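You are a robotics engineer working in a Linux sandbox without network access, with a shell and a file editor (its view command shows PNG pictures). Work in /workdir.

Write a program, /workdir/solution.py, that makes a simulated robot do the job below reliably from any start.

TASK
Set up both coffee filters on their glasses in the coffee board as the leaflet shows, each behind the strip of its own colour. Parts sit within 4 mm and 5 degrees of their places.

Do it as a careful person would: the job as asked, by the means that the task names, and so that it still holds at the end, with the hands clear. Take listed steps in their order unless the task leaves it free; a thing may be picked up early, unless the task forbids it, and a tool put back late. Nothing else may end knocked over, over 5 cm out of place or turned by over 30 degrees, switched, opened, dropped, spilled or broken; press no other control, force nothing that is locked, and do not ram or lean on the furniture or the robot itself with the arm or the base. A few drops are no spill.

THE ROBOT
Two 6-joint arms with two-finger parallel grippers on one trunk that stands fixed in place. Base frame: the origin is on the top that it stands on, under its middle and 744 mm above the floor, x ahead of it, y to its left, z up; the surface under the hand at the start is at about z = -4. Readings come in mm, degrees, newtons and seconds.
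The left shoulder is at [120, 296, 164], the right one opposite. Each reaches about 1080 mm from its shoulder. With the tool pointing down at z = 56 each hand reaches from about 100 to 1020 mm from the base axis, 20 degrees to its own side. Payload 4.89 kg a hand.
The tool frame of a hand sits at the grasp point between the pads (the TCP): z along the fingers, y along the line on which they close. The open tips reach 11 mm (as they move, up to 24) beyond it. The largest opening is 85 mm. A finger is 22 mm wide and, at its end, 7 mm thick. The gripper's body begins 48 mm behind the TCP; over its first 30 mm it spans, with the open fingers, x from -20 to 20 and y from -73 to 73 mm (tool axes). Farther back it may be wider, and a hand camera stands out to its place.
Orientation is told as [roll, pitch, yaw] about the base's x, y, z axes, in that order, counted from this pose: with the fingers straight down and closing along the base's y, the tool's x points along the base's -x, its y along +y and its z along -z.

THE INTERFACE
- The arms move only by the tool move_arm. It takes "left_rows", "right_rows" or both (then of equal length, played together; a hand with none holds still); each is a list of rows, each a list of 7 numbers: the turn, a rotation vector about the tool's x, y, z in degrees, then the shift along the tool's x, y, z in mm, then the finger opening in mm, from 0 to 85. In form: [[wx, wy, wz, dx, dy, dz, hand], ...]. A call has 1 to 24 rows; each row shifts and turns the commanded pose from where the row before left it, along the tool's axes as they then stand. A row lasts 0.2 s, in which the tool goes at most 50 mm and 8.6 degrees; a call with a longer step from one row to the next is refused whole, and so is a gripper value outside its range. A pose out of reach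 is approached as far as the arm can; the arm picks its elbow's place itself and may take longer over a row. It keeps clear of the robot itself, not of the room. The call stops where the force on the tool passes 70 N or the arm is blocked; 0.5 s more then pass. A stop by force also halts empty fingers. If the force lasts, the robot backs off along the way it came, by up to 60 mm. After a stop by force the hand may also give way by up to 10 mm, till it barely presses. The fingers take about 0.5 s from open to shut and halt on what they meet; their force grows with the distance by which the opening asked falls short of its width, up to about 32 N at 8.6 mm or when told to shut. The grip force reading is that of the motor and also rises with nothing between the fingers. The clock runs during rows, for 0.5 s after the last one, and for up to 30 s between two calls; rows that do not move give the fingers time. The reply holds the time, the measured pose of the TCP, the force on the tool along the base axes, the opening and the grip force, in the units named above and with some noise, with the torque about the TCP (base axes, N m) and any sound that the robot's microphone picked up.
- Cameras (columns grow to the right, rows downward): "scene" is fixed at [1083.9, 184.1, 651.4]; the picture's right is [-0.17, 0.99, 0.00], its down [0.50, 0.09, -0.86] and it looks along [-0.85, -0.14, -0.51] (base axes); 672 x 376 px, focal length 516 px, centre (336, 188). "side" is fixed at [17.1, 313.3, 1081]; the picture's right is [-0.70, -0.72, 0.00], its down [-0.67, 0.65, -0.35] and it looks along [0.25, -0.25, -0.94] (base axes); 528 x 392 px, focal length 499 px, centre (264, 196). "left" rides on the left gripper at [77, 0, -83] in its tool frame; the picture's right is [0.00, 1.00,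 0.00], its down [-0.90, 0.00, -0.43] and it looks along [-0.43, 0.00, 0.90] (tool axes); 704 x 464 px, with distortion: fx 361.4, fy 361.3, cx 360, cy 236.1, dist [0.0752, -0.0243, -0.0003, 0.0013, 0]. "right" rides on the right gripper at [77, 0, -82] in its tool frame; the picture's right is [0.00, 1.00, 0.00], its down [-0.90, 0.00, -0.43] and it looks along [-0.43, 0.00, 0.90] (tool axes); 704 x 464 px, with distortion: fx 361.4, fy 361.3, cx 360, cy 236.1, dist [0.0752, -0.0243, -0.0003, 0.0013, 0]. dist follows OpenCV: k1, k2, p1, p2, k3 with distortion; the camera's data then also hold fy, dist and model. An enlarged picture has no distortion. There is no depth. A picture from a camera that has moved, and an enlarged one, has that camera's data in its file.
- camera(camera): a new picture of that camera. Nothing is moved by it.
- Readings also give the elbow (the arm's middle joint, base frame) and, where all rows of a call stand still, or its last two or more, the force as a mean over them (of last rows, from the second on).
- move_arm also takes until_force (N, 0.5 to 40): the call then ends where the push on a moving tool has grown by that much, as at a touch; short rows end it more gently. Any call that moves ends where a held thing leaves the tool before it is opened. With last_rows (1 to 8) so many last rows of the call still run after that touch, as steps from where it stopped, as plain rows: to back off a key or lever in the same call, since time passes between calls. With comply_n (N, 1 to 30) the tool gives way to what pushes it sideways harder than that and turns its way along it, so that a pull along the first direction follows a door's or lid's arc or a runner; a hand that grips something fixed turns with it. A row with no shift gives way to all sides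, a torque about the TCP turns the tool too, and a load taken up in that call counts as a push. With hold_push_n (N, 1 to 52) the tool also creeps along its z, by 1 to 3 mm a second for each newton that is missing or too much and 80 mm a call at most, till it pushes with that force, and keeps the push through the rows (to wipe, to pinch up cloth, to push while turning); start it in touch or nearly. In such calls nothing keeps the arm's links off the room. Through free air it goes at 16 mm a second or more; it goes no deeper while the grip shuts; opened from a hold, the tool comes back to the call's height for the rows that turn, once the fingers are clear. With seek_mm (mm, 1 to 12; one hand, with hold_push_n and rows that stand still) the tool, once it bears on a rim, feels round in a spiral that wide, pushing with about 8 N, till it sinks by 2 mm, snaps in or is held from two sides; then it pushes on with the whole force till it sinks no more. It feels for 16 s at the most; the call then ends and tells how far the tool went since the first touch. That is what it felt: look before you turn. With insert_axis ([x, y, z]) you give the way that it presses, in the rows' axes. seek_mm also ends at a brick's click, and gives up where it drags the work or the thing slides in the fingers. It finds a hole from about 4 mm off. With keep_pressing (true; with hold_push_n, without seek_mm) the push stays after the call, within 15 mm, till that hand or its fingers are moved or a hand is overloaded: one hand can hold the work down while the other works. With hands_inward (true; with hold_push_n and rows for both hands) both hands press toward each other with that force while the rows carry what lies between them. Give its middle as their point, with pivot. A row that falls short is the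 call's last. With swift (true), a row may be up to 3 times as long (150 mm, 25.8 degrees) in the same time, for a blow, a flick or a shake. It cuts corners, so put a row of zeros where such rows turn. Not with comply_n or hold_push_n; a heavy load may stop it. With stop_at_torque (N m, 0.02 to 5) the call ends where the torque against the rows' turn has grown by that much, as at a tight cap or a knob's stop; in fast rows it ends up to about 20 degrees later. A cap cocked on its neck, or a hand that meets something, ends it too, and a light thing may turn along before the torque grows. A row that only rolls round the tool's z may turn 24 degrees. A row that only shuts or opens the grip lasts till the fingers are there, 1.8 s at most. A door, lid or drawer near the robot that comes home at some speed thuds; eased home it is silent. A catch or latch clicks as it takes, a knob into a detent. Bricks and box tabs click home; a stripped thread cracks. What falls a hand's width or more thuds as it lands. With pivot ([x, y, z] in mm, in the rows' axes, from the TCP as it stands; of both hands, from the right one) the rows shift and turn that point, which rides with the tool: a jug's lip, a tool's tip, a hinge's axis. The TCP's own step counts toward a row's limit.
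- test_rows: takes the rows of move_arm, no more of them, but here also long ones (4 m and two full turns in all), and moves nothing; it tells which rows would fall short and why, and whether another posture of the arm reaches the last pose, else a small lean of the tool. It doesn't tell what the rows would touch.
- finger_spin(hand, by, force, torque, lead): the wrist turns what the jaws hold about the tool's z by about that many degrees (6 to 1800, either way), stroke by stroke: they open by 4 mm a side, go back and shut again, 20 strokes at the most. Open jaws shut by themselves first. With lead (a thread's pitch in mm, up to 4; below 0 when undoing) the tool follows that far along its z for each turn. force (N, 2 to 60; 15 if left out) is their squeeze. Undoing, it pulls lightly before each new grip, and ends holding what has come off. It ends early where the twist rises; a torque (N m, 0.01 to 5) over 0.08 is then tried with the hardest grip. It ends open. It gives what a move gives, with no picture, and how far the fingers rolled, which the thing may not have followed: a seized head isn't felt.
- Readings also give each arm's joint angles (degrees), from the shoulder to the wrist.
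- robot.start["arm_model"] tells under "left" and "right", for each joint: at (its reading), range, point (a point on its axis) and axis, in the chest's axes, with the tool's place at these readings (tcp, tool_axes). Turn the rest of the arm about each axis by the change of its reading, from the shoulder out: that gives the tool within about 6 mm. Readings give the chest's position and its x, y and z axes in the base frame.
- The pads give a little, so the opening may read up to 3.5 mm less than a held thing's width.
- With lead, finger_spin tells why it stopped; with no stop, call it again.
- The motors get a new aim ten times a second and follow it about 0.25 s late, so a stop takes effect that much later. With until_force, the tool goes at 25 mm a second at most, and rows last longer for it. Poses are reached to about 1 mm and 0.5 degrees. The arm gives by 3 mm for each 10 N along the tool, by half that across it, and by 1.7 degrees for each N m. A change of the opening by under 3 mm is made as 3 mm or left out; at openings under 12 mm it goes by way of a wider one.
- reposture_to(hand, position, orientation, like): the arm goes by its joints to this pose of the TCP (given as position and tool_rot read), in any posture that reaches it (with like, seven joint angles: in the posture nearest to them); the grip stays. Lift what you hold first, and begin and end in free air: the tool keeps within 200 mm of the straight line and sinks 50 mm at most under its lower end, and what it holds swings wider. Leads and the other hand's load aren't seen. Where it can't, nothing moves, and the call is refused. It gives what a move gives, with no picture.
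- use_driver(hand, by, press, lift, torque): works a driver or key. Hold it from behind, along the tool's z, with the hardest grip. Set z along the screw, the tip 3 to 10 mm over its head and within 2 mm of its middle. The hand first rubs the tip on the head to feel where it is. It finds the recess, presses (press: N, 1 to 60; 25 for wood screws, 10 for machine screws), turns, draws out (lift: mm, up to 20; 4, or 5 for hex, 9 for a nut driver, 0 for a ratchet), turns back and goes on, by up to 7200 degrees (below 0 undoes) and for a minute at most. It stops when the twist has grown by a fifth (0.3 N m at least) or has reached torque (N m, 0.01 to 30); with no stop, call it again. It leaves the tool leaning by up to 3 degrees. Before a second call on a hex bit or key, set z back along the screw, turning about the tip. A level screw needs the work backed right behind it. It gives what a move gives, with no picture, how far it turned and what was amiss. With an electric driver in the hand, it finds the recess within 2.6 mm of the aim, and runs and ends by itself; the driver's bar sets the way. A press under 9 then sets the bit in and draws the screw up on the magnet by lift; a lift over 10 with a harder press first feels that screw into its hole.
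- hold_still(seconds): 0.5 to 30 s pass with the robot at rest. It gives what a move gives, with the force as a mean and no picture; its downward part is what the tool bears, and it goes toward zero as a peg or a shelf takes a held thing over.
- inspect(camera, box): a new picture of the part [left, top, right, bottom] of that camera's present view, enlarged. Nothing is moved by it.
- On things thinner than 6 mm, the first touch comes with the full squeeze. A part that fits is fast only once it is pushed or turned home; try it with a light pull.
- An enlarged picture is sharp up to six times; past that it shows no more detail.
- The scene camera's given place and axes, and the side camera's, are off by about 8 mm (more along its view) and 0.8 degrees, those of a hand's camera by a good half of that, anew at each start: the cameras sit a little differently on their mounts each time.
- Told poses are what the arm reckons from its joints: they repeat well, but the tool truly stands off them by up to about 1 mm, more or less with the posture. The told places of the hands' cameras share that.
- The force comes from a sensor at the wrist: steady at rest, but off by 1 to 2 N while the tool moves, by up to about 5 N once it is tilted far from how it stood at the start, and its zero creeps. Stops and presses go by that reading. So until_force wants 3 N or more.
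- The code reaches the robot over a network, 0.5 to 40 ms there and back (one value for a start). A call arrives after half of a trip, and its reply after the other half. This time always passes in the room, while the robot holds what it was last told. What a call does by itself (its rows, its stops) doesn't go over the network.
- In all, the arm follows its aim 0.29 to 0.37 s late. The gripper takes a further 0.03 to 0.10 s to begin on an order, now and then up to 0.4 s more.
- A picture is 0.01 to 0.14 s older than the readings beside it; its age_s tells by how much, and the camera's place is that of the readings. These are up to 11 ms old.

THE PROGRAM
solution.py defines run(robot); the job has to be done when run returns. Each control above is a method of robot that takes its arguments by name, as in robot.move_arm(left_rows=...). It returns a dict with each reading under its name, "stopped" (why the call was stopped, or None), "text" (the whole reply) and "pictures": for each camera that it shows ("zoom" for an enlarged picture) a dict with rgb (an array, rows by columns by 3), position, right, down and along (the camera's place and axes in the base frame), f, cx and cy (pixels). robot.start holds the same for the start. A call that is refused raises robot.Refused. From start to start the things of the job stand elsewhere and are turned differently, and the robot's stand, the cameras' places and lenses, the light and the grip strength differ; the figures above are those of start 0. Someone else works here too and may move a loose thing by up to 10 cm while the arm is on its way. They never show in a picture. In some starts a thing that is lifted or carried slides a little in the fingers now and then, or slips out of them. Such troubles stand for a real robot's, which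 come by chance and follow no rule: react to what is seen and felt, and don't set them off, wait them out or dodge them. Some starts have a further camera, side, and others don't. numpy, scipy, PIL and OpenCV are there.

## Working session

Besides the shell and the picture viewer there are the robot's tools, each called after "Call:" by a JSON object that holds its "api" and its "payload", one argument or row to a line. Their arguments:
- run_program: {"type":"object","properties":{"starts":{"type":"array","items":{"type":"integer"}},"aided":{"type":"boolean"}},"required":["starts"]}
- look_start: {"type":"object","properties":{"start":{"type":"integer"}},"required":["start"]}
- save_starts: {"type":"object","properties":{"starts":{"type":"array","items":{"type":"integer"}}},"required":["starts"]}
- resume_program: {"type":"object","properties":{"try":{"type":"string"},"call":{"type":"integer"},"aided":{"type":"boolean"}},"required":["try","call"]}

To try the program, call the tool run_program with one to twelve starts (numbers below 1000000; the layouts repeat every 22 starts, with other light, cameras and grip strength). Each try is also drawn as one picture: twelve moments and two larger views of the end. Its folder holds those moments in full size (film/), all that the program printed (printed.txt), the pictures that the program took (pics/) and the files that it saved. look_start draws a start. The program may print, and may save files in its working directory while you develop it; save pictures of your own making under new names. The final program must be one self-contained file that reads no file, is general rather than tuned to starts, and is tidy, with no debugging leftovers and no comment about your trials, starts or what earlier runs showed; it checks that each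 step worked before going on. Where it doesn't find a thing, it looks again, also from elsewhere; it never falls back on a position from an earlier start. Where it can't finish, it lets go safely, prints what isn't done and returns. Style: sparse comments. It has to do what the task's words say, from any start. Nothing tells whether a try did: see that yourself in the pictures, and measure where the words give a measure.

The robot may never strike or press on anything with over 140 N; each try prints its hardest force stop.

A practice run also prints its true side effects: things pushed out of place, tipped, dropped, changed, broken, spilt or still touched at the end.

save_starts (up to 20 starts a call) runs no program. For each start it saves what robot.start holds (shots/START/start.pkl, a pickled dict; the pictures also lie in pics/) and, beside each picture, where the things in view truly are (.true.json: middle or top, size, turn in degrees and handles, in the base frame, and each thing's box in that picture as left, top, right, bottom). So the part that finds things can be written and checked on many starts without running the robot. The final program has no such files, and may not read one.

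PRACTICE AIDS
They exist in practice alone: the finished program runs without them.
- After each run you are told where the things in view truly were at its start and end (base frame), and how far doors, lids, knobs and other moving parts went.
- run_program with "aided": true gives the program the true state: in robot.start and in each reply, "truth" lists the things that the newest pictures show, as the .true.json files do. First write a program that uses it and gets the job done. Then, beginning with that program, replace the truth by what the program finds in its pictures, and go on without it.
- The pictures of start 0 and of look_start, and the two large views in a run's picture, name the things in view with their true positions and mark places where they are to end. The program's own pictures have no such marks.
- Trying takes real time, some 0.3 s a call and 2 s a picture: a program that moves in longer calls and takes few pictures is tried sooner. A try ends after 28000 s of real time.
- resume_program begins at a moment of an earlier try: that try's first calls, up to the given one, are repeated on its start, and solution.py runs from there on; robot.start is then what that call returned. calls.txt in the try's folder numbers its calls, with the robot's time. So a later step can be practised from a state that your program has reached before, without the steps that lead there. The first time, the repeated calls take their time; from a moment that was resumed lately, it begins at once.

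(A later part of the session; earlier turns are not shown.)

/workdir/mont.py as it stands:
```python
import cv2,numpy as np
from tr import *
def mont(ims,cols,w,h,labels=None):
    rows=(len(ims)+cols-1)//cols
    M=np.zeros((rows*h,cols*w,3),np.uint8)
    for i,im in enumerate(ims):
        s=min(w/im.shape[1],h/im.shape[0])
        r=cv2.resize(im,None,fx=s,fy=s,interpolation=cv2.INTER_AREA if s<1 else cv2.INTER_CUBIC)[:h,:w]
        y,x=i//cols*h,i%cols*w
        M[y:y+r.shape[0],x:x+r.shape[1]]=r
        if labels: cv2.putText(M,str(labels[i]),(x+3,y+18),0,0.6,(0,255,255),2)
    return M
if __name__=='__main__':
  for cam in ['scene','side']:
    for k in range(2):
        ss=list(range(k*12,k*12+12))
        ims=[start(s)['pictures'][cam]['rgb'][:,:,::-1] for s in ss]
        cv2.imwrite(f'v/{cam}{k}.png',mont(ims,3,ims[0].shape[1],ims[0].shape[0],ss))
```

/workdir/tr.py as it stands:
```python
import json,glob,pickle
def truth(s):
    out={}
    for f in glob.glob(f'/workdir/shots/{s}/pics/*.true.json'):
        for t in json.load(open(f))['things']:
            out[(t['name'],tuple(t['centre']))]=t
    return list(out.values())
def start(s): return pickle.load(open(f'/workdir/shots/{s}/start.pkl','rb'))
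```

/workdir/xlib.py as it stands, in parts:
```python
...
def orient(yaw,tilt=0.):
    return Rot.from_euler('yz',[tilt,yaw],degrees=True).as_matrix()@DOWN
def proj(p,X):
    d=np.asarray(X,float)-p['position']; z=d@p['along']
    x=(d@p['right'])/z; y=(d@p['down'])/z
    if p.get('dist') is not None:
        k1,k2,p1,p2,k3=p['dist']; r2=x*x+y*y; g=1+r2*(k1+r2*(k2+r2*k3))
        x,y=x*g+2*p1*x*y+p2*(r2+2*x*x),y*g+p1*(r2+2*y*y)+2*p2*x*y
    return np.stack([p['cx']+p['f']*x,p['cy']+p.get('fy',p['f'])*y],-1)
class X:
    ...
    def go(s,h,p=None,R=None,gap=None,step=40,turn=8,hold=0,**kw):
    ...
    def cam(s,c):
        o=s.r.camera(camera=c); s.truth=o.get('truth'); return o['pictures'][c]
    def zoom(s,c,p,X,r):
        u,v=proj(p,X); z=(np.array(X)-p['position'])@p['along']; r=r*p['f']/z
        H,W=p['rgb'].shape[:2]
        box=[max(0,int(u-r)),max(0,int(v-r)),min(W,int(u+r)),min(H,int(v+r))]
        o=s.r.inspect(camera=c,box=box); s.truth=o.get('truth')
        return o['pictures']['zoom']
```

Call:
{"api": "run_program", "payload": {
  "starts": [0],
  "aided": true
}}

```text
start 0: the program ran to its end; ended at 35 s after 36 calls; force stops 0; side effects: none; picture: runs/007_start0/film.png
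truly, at the start (base frame, mm): coffee glass middle [368.0, 145.0, 33.0], turned -76.0 degrees; silver filter plate middle [242.0, -385.0, 6.0], turned -151.0 degrees; silver filter chamber middle [356.0, 295.0, 23.0], turned 79.0 degrees; silver filter press middle [138.0, -85.0, 12.0], turned -169.0 degrees; silver filter lid middle [220.0, 442.0, 9.0], turned 133.0 degrees; coffee glass middle [383.0, -256.0, 33.0], turned -69.0 degrees; gold filter plate middle [211.0, 177.0, 6.0], turned -83.0 degrees; gold filter chamber middle [483.0, -300.0, 23.0], turned 77.0 degrees; gold filter press middle [102.0, 179.0, 12.0], turned 83.0 degrees; gold filter lid middle [224.0, -287.0, 9.0], turned 101.0 degrees; coffee filter leaflet middle [587.0, 64.0, 128.0], turned -98.0 degrees; coffee board middle [292.0, -54.0, 7.0], turned -84.0 degrees
truly, at the end (base frame, mm): coffee glass middle [368.0, 145.0, 33.0], turned -76.0 degrees; silver filter plate middle [242.0, -385.0, 6.0], turned -151.0 degrees; silver filter chamber middle [356.0, 295.0, 23.0], turned 79.0 degrees; silver filter press middle [138.0, -85.0, 12.0], turned -169.0 degrees; silver filter lid middle [220.0, 442.0, 9.0], turned 133.0 degrees; coffee glass middle [383.0, -256.0, 33.0], turned -69.0 degrees; gold filter plate middle [211.0, 177.0, 6.0], turned -83.0 degrees; gold filter chamber middle [483.0, -300.0, 23.0], turned 77.0 degrees; gold filter press middle [102.0, 179.0, 12.0], turned 83.0 degrees; gold filter lid middle [224.0, -287.0, 9.0], turned 101.0 degrees; coffee board middle [292.0, -54.0, 7.0], turned -84.0 degrees; coffee filter leaflet middle [587.0, 64.0, 128.0], turned -98.0 degrees
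right -> [380.   0. 400.] at [379.6, 0.2, 400.3] [0.0, -0.1, 0.0] F [-0.5, 0.8, 0.1] gap 85.3 0.1 t 1.6  
right -> [232. -54. 300.] at [231.5, -54.2, 300.0] [0.1, -0.1, 0.0] F [-0.4, 0.7, 0.3] gap 85.3 0.0 t 3.2  
wall 2.6289432048797607
right -> [292. -54. 150.] at [291.7, -54.0, 149.0] [-0.1, 0.1, 0.0] F [-0.4, 0.0, 0.3] gap 85.3 0.0 t 4.8  
right -> [292. -54. 150.] at [291.6, -53.7, 151.1] [0.1, 0.0, 89.9] F [-1.0, 0.2, 0.3] gap 85.3 0.0 t 7.8  
right -> [292. -54. 150.] at [292.1, -53.6, 149.9] [-0.1, 0.1, -179.9] F [-0.9, 0.1, 0.1] gap 85.3 0.0 t 10.8  
right -> [250.   0. 250.] at [249.6, -0.8, 249.8] [0.1, -29.6, -179.8] F [-0.7, -0.1, 0.6] gap 85.3 0.1 t 12.2  
right -> [250.   0. 250.] at [249.8, 1.0, 250.6] [-0.4, -60.0, 180.0] F [-0.4, -0.2, 0.6] gap 85.3 0.0 t 13.6  
right -> [ 300. -150.  350.] at [300.5, -150.9, 350.3] [0.3, 0.0, 90.1] F [-1.1, 0.7, 0.5] gap 85.3 0.1 t 17.0  
right -> [ 300. -100.  350.] at [300.5, -99.9, 349.0] [-0.1, -64.9, 90.1] F [1.5, 0.9, 1.6] gap 85.3 0.1 t 19.4  
left -> [300. 250. 250.] at [299.3, 250.4, 250.2] [0.2, 0.0, 0.0] F [0.1, 0.1, 0.2] gap 85.3 0.2 t 21.2  
left -> [300. 250. 250.] at [300.8, 249.8, 250.6] [0.1, 0.0, 89.9] F [0.2, 0.0, 0.0] gap 85.3 0.1 t 24.2  
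left -> [300.8 249.8 250.6] at [300.8, 249.8, 250.4] [0.1, -0.1, 89.8] F [0.1, -0.1, 0.2] gap 85.3 0.1 t 25.6  
left -> [300.8 249.8 250.4] at [300.8, 249.8, 250.4] [0.1, -0.1, 89.8] F [0.1, 0.0, 0.3] gap 70.4 0.1 t 27.2  
left -> [300.8 249.8 250.4] at [300.8, 249.8, 250.4] [0.1, 0.0, 89.8] F [0.2, 0.1, 0.0] gap 55.1 0.0 t 28.8  
left -> [300.8 249.8 250.4] at [300.8, 249.8, 250.4] [0.1, -0.1, 89.8] F [0.2, -0.2, 0.2] gap 30.3 0.1 t 30.4  
left -> [300.8 249.8 250.4] at [300.8, 249.8, 250.4] [0.1, 0.0, 89.8] F [0.1, 0.1, 0.1] gap 20.4 0.1 t 32.0  
left -> [300.8 249.8 250.4] at [300.8, 249.8, 250.4] [0.1, 0.0, 89.8] F [0.2, 0.3, 0.1] gap 12.2 0.0 t 33.4  
left -> [300.8 249.8 250.4] at [300.8, 249.8, 250.3] [0.1, 0.0, 89.8] F [0.1, 0.0, 0.2] gap 0.0 23.1 t 35.0  
wall 28.738896369934082
```

```bash
cd /workdir; cat > show.py <<'E'
import sys,glob
from mont import *
d=sys.argv[1]; a=int(sys.argv[2]); b=int(sys.argv[3]); cols=int(sys.argv[4]) if len(sys.argv)>4 else 3
fs=[f for f in sorted(glob.glob(f'runs/{d}*/pics/*.png')) if a<=int(f.split('/')[-1].split('_')[0])<=b]
w=min(704,2000//cols)
cv2.imwrite('v/z.png',mont([cv2.imread(f) for f in fs],cols,w,w*464//704,[f.split('/')[-1][:-4] for f in fs]))
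E
ls runs/007_start0/pics | grep png; python3 show.py 007 1 100 4
```

```text
000_left.png
000_right.png
000_scene.png
000_side.png
003_right.png
004_zoom.png
006_right.png
009_right.png
011_right.png
013_right.png
016_right.png
021_right.png
022_zoom.png
024_right.png
025_zoom.png
028_zoom.png
030_zoom.png
032_zoom.png
034_zoom.png
037_zoom.png
039_zoom.png
041_zoom.png
```

View /workdir/v/z.png

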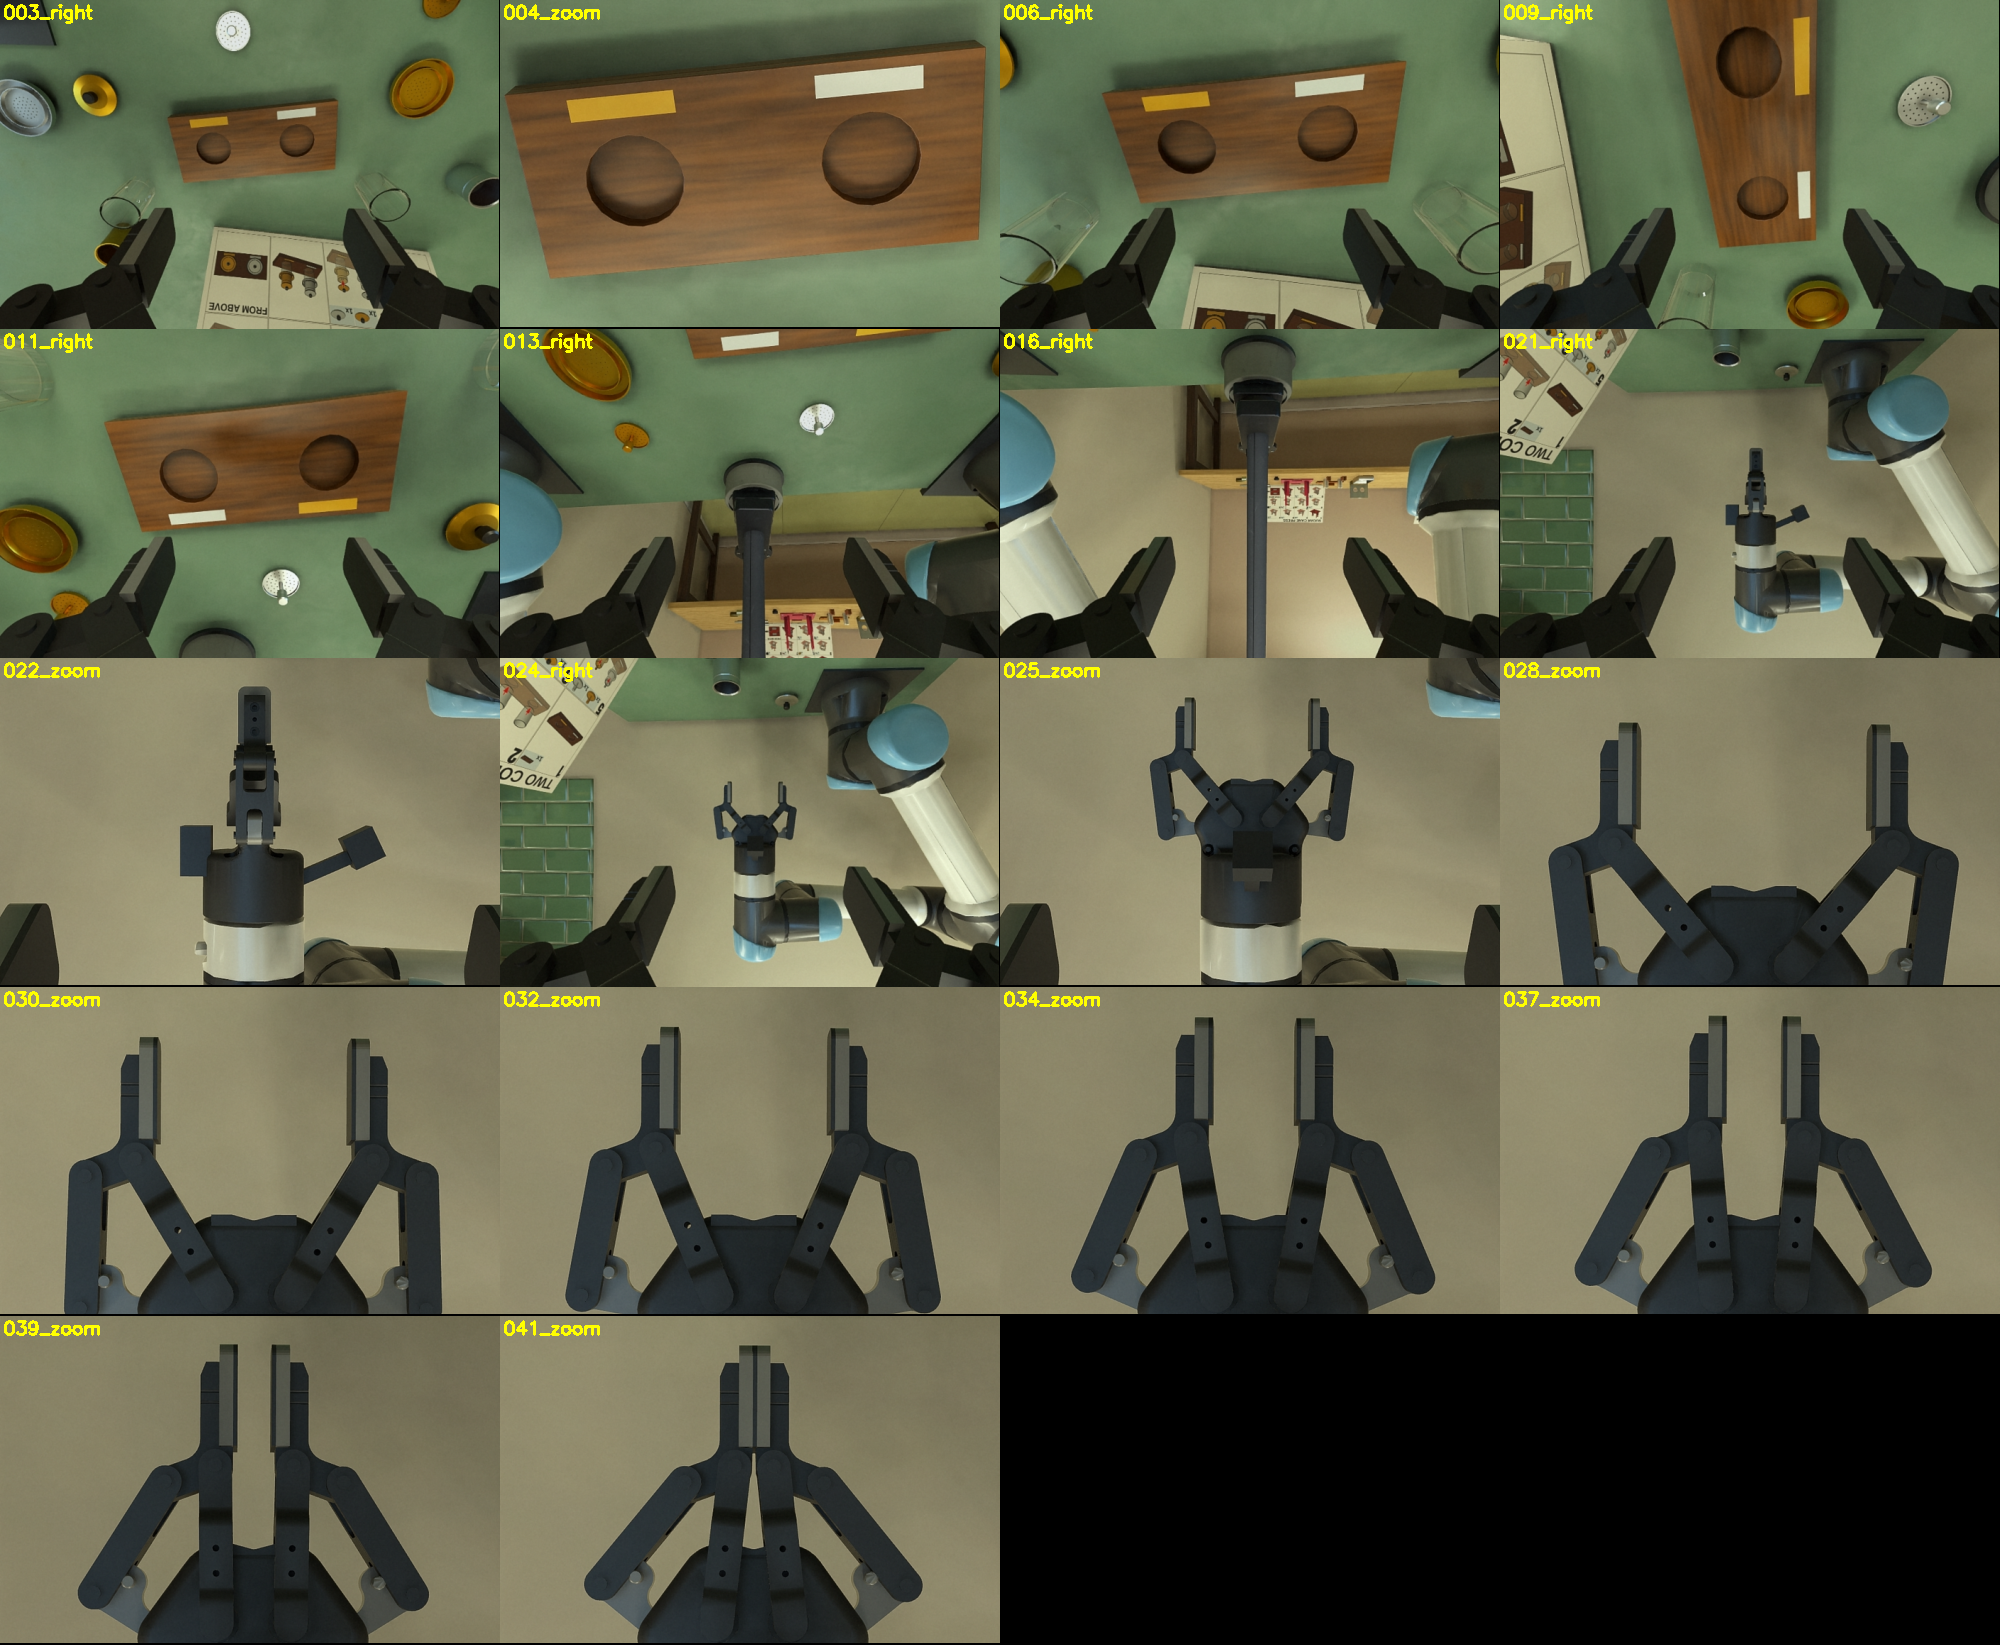

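```bash
cd /workdir; cat > pv.py <<'E'
from xlib import *
import json
def load(f):
    f=f.rsplit('.png',1)[0]
    p={k:(np.array(v) if isinstance(v,list) else v) for k,v in json.load(open(f+'.json')).items()}
    p['rgb']=cv2.imread(f+'.png')[:,:,::-1].copy(); return p
def plane(p,o,a,b,ra,rb,s,grid=10):
    A,B=np.meshgrid(np.arange(ra[0],ra[1],1/s),np.arange(rb[1],rb[0],-1/s))
    uv=proj(p,np.array(o)+A[...,None]*np.array(a)+B[...,None]*np.array(b)).astype(np.float32)-0.5
    im=cv2.remap(p['rgb'][:,:,::-1].copy(),uv[...,0],uv[...,1],cv2.INTER_CUBIC)
    if grid:
        ov=im.copy()
        for x in range(int(np.ceil(ra[0]/grid))*grid,ra[1],grid):
            u=int(round((x-ra[0])*s)); cv2.line(ov,(u,0),(u,9999),(255,255,0) if x else (0,0,255)); 
        for y in range(int(np.ceil(rb[0]/grid))*grid,rb[1],grid):
            v=int(round((rb[1]-y)*s)); cv2.line(ov,(0,v),(9999,v),(255,255,0) if y else (0,0,255))
        im=cv2.addWeighted(im,.65,ov,.35,0)
        for x in range(int(np.ceil(ra[0]/grid))*grid,ra[1],grid): cv2.putText(im,str(x),(int((x-ra[0])*s)+1,10),0,.35,(0,255,255))
        for y in range(int(np.ceil(rb[0]/grid))*grid,rb[1],grid): cv2.putText(im,str(y),(0,int((rb[1]-y)*s)-1),0,.35,(0,255,255))
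    return im
E
python3 -c "
from pv import *
from tr import *
p=load('runs/007_start0/pics/004_zoom.png')
y=np.radians(-84);a=[np.cos(y),np.sin(y),0];b=[-np.sin(y),np.cos(y),0]
cv2.imwrite('v/a.png',plane(p,[292,-54,18],a,b,(-140,140),(-70,70),6))
ims=[]
for s,c in ((22,'side'),(1,'side'),(15,'scene'),(2,'side')):
    p=start(s)['pictures'][c]
    ims.append(plane(p,[0,0,0],[1,0,0],[0,0,1],(-300,100),(-20,800),1.2,50))
cv2.imwrite('v/b.png',np.hstack(ims))
"
```

```text
(no output)
```

View /workdir/v/a.png

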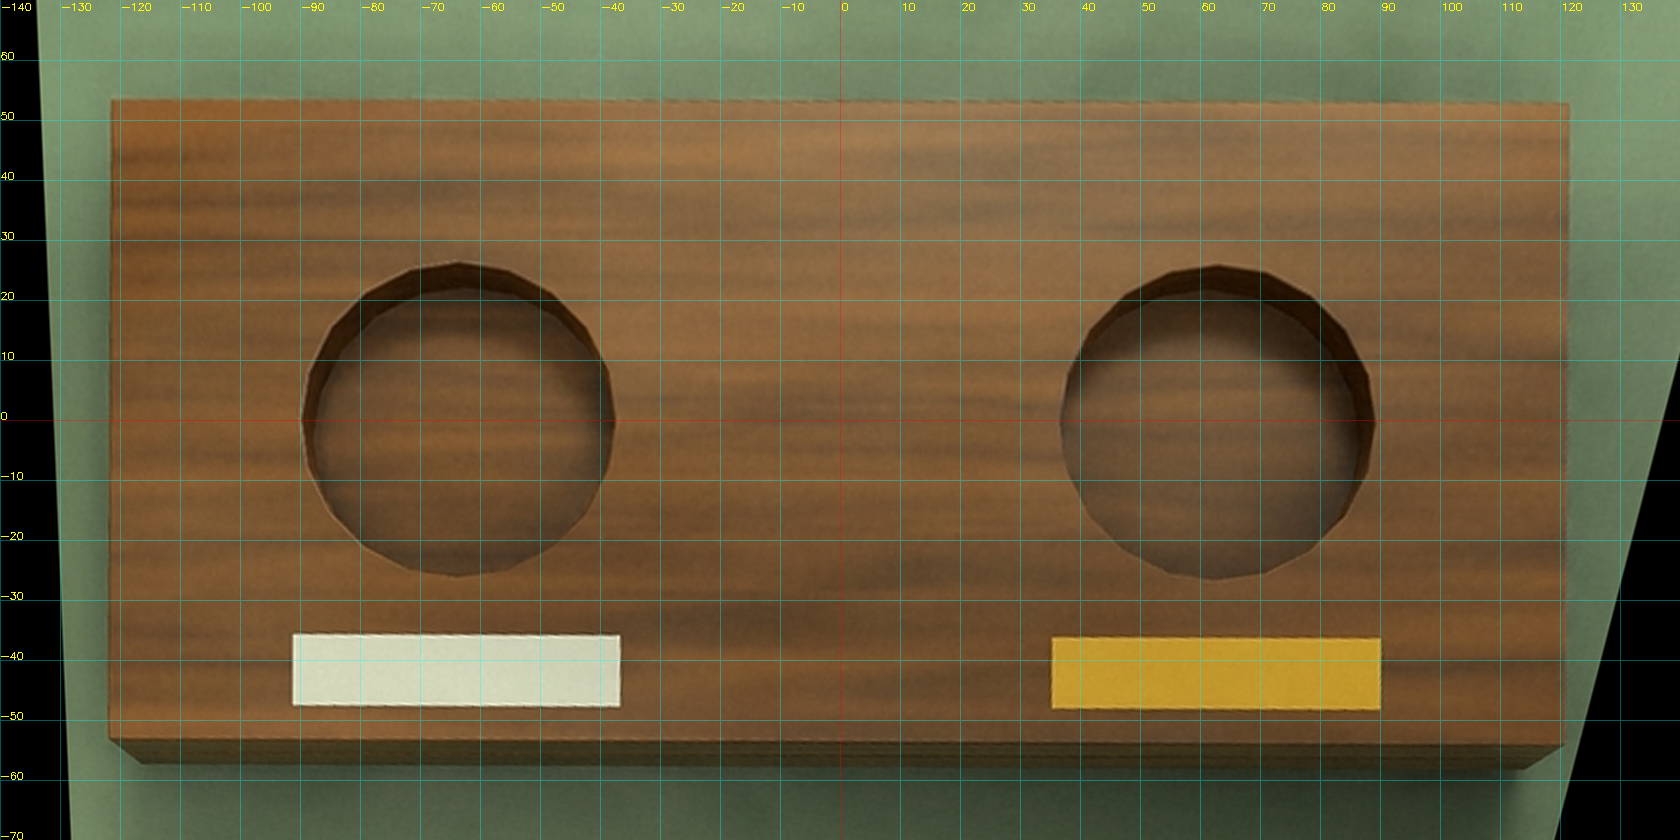

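View /workdir/v/b.png

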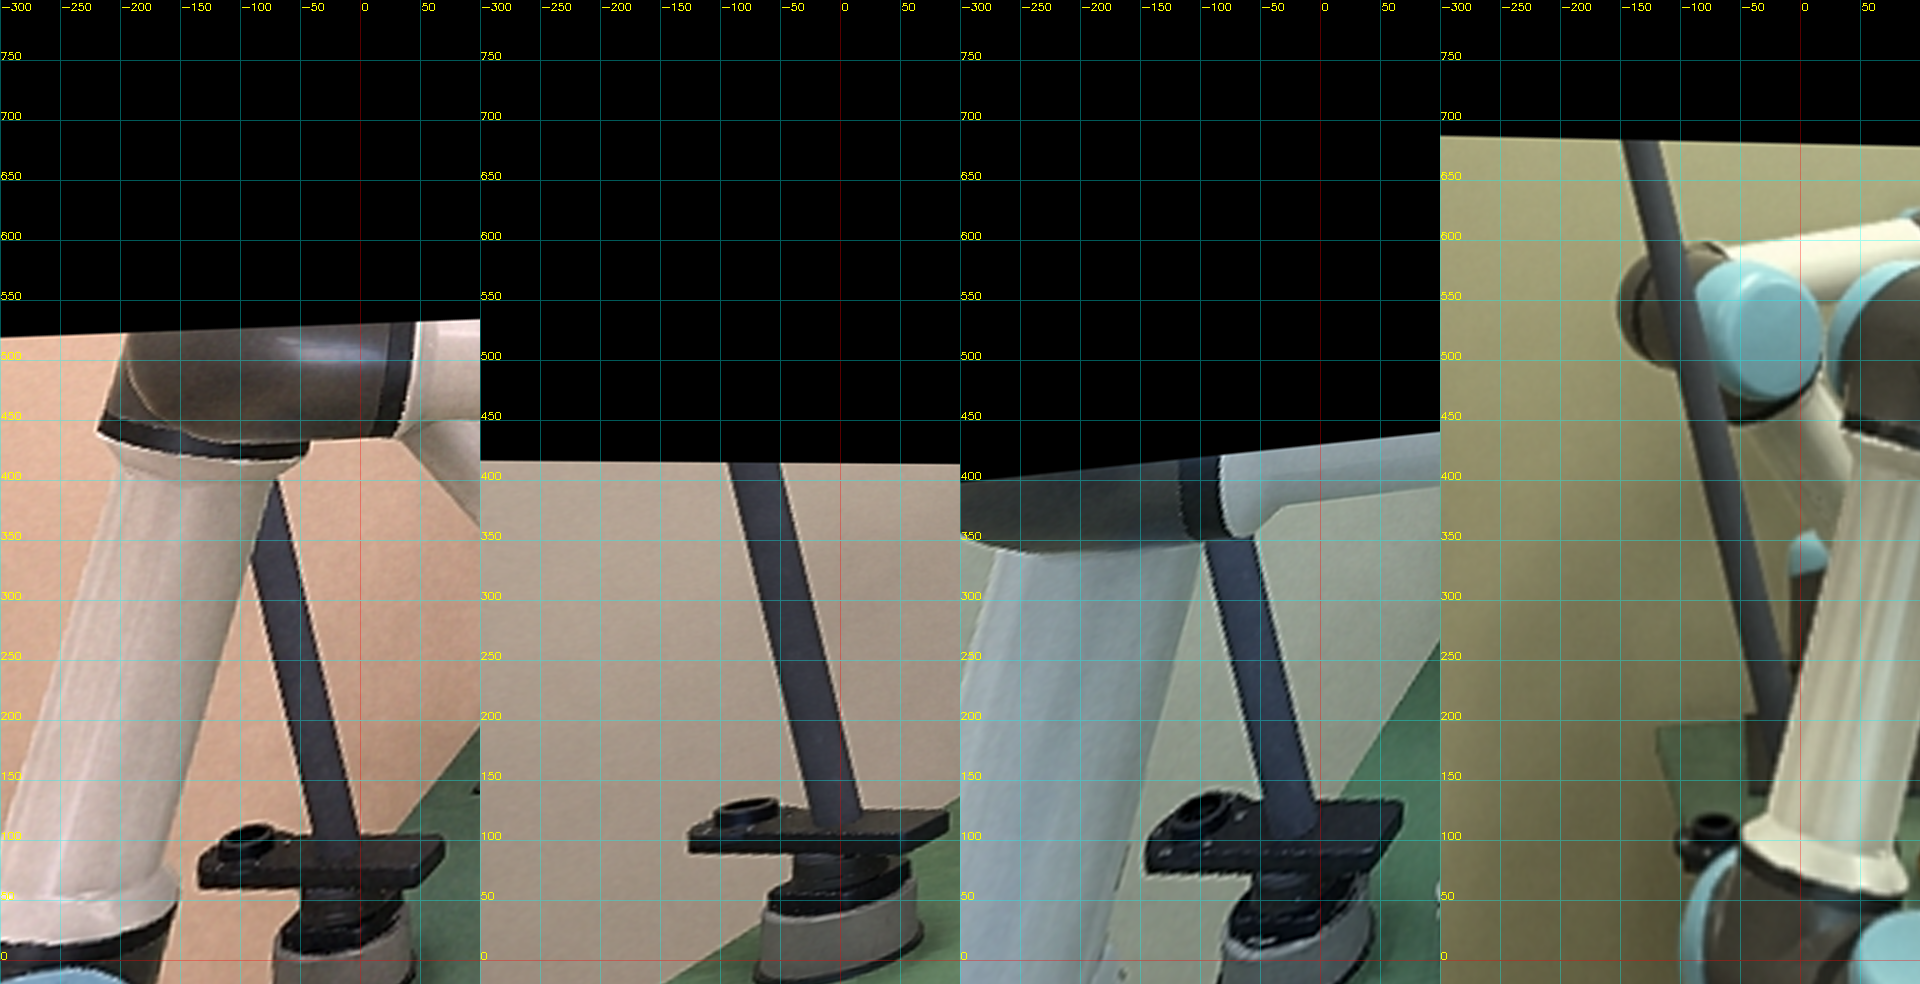

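```bash
cd /workdir; cat > e2.py <<'E'
def tip(g): return 24.3-57.15+np.sqrt(57.15**2-(g/2-5.7)**2)
def run(robot):
    x=X(robot); T=robot.start['truth']
    by={}
    for t in sorted(T,key=lambda t:t['centre'][1]): by[t['name']]=t
    B=by['coffee board']; b=np.array(B['centre']); z0=B['foot_top_z'][0]; y=np.radians(B['yaw'])
    hole=b[:2]-65*np.array([np.cos(y),np.sin(y)])
    x.go('right',[400,-250,400])
    x.go('right',[330,-300,400],orient(90))
    x.go('right',[330,-280,350],orient(90,-64.5))
    x.go('left',[330,200,300])
    h='left'
    def tr(n): print('   TRUTH',[(t['centre'],t['tilt'],t['foot_top_z']) for t in x.truth if t['name']==n])
    for name,w,op,tz,seat,H in (('coffee glass',58,85,48,10,75),('gold filter plate',80,85,4,77,21),('silver filter chamber',55,80,32,87,55),('silver filter press',12,40,20,100,32),('silver filter lid',16,40,15,138,27)):
        c=by[name]['centre']; dz=tz+tip(w)
        R=orient(90) if c[0]<200 else orient(0)
        x.go(h,[c[0],c[1],260],R,gap=op)
        x.go(h,[c[0],c[1],z0+H+30],R,hold=2)
        x.go(h,[c[0],c[1],z0+H+25],R,hold=2)
        x.cam(h)
        x.go(h,[c[0],c[1],z0+dz],R,step=10,until_force=6)
        x.go(h,gap=max(0,w-10),hold=3)
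        x.cam(h); tr(name)
        x.go(h,[c[0],c[1],260],R)
        x.go(h,[330,0,245-H/2+dz],orient(90))
        p=x.cam('right'); x.zoom('right',p,[330,0,245],45); tr(name)
        x.go(h,[hole[0]+60,hole[1],z0+seat+dz+70],orient(0))
        x.cam(h)
        x.go(h,[*hole,z0+seat+dz+60],orient(0),hold=2)
        x.go(h,[*hole,z0+seat+dz+(50 if 'press' in name else 25)],orient(0),hold=2)
        x.cam(h); tr(name)
        o=x.go(h,[*hole,z0+seat+dz-12],orient(0),step=3,until_force=5)
        print('   foot height',o[h+'_position'][2]-dz-z0)
        x.cam(h); tr(name)
        x.go(h,gap=min(85,w+8),hold=3)
        x.go(h,[*hole,260],orient(0),step=20)
        x.cam(h); tr(name)
    p=x.cam('scene'); x.zoom('scene',p,[*hole,90],100)
E
cat xlib.py e2.py > solution.py
```

```text
(no output)
```

Call:
{"api": "run_program", "payload": {
  "starts": [15],
  "aided": true
}}

```text
start 15: the program ran to its end; ended at 145 s after 111 calls; force stops 0; side effects: none; picture: runs/008_start15/film.png
truly, at the start (base frame, mm): coffee glass middle [253.0, 118.0, 35.0], turned -72.0 degrees; silver filter plate middle [313.0, -371.0, 8.0], turned 8.0 degrees; silver filter chamber middle [137.0, 12.0, 25.0], turned -170.0 degrees; silver filter press middle [410.0, 100.0, 13.0], turned -99.0 degrees; silver filter lid middle [424.0, 276.0, 11.0], turned -83.0 degrees; coffee glass middle [399.0, -252.0, 35.0], turned -67.0 degrees; gold filter plate middle [266.0, 219.0, 8.0], turned 89.0 degrees; gold filter chamber middle [218.0, -249.0, 25.0], turned -17.0 degrees; gold filter press middle [424.0, -147.0, 13.0], turned -64.0 degrees; gold filter lid middle [509.0, -391.0, 11.0], turned 20.0 degrees; coffee filter leaflet middle [600.0, -41.0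, 130.0], turned -86.0 degrees; coffee board middle [299.0, -54.0, 8.0], turned -84.0 degrees
truly, at the end (base frame, mm): coffee glass middle [291.0, 11.0, 47.0], turned -72.0 degrees; silver filter plate middle [313.0, -371.0, 8.0], turned 8.0 degrees; silver filter chamber middle [105.0, 158.0, 24.0], turned -5.0 degrees; silver filter press middle [250.0, 159.0, 11.0], turned 162.0 degrees; silver filter lid middle [294.0, 11.0, 101.0], turned -81.0 degrees; coffee glass middle [399.0, -252.0, 35.0], turned -67.0 degrees; gold filter plate middle [292.0, 11.0, 86.0], turned 89.0 degrees; gold filter chamber middle [218.0, -249.0, 25.0], turned -17.0 degrees; gold filter press middle [424.0, -147.0, 13.0], turned -64.0 degrees; gold filter lid middle [509.0, -391.0, 11.0], turned 20.0 degrees; coffee board middle [299.0, -54.0, 8.0], turned -84.0 degrees; coffee filter leaflet middle [600.0, -41.0, 130.0], turned -86.0 degrees
stops so far: 9']
left -> [424. 276.  54.] at [425.2, 277.1, 54.4] [0.2, -0.1, 0.1] F [-0.2, -0.1, 0.1] gap 40.3 0.0 t 123.1  ['hardest press of base, trunk or arm so far: 74 N', 'stops so far: 9']
left -> [424. 276.  49.] at [424.0, 275.7, 49.2] [0.2, -0.1, -0.4] F [0.1, -0.5, 0.7] gap 40.3 0.0 t 124.3  ['hardest press of base, trunk or arm so far: 74 N', 'stops so far: 9']
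left -> [424.  276.   36.3] at [423.8, 275.8, 36.4] [-0.3, -0.2, 0.1] F [0.4, 0.1, 0.0] gap 40.3 0.0 t 125.5  ['hardest press of base, trunk or arm so far: 74 N', 'stops so far: 9']
left -> [423.8 275.8  36.4] at [423.8, 275.8, 36.4] [-0.3, -0.3, 0.1] F [0.6, -0.4, 0.2] gap 16.0 21.8 t 127.2  ['hardest press of base, trunk or arm so far: 74 N', 'stops so far: 9']
   TRUTH [([424.0, 275.0, 11.0], 0, [-3.0, 24.0])]
left -> [424. 276. 260.] at [424.4, 275.8, 260.0] [0.0, 0.2, 0.1] F [0.2, 0.2, -0.8] gap 16.0 22.2 t 129.1  ['hardest press of base, trunk or arm so far: 74 N', 'stops so far: 9']
left -> [330.    0.  270.8] at [329.2, 0.4, 270.6] [0.2, 0.1, 89.7] F [0.2, 0.2, -0.3] gap 16.0 22.4 t 132.2  ['hardest press of base, trunk or arm so far: 74 N', 'stops so far: 9']
   TRUTH [([328.0, 1.0, 245.0], 1, [231.0, 259.0])]
left -> [352.2  10.6 244.3] at [352.9, 10.9, 244.1] [0.0, -0.3, 0.2] F [-0.1, 0.0, -0.2] gap 16.0 21.4 t 135.3  ['hardest press of base, trunk or arm so far: 74 N', 'stops so far: 9']
left -> [292.2  10.6 234.3] at [292.3, 10.4, 234.8] [-0.1, 0.2, -0.2] F [0.8, 0.0, -0.1] gap 16.0 22.0 t 136.8  ['hardest press of base, trunk or arm so far: 74 N', 'stops so far: 9']
left -> [292.2  10.6 199.3] at [291.4, 11.2, 199.0] [0.2, -0.1, 0.3] F [0.1, 0.1, 0.0] gap 16.0 21.5 t 138.1  ['hardest press of base, trunk or arm so far: 74 N', 'stops so far: 9']
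   TRUTH [([292.0, 11.0, 173.0], 0, [160.0, 187.0])]
left -> [292.2  10.6 162.3] at [293.3, 10.6, 162.8] [0.2, -0.1, 0.3] F [0.3, -0.4, -0.1] gap 16.0 21.5 t 141.3  ['hardest press of base, trunk or arm so far: 74 N', 'stops so far: 9']
   foot height 126.54630047010966
   TRUTH [([294.0, 11.0, 137.0], 0, [123.0, 151.0])]
left -> [293.3  10.6 162.8] at [293.3, 10.5, 162.8] [0.2, -0.1, -0.2] F [0.1, -0.1, 0.2] gap 24.8 0.1 t 143.0  ['hardest press of base, trunk or arm so far: 74 N', 'stops so far: 9']
left -> [292.2  10.6 260. ] at [292.5, 11.3, 260.1] [-0.1, 0.3, 0.3] F [0.6, 0.0, -0.7] gap 24.8 0.0 t 144.7  ['hardest press of base, trunk or arm so far: 74 N', 'stops so far: 9']
   TRUTH [([294.0, 11.0, 101.0], 0, [87.0, 114.0])]
```

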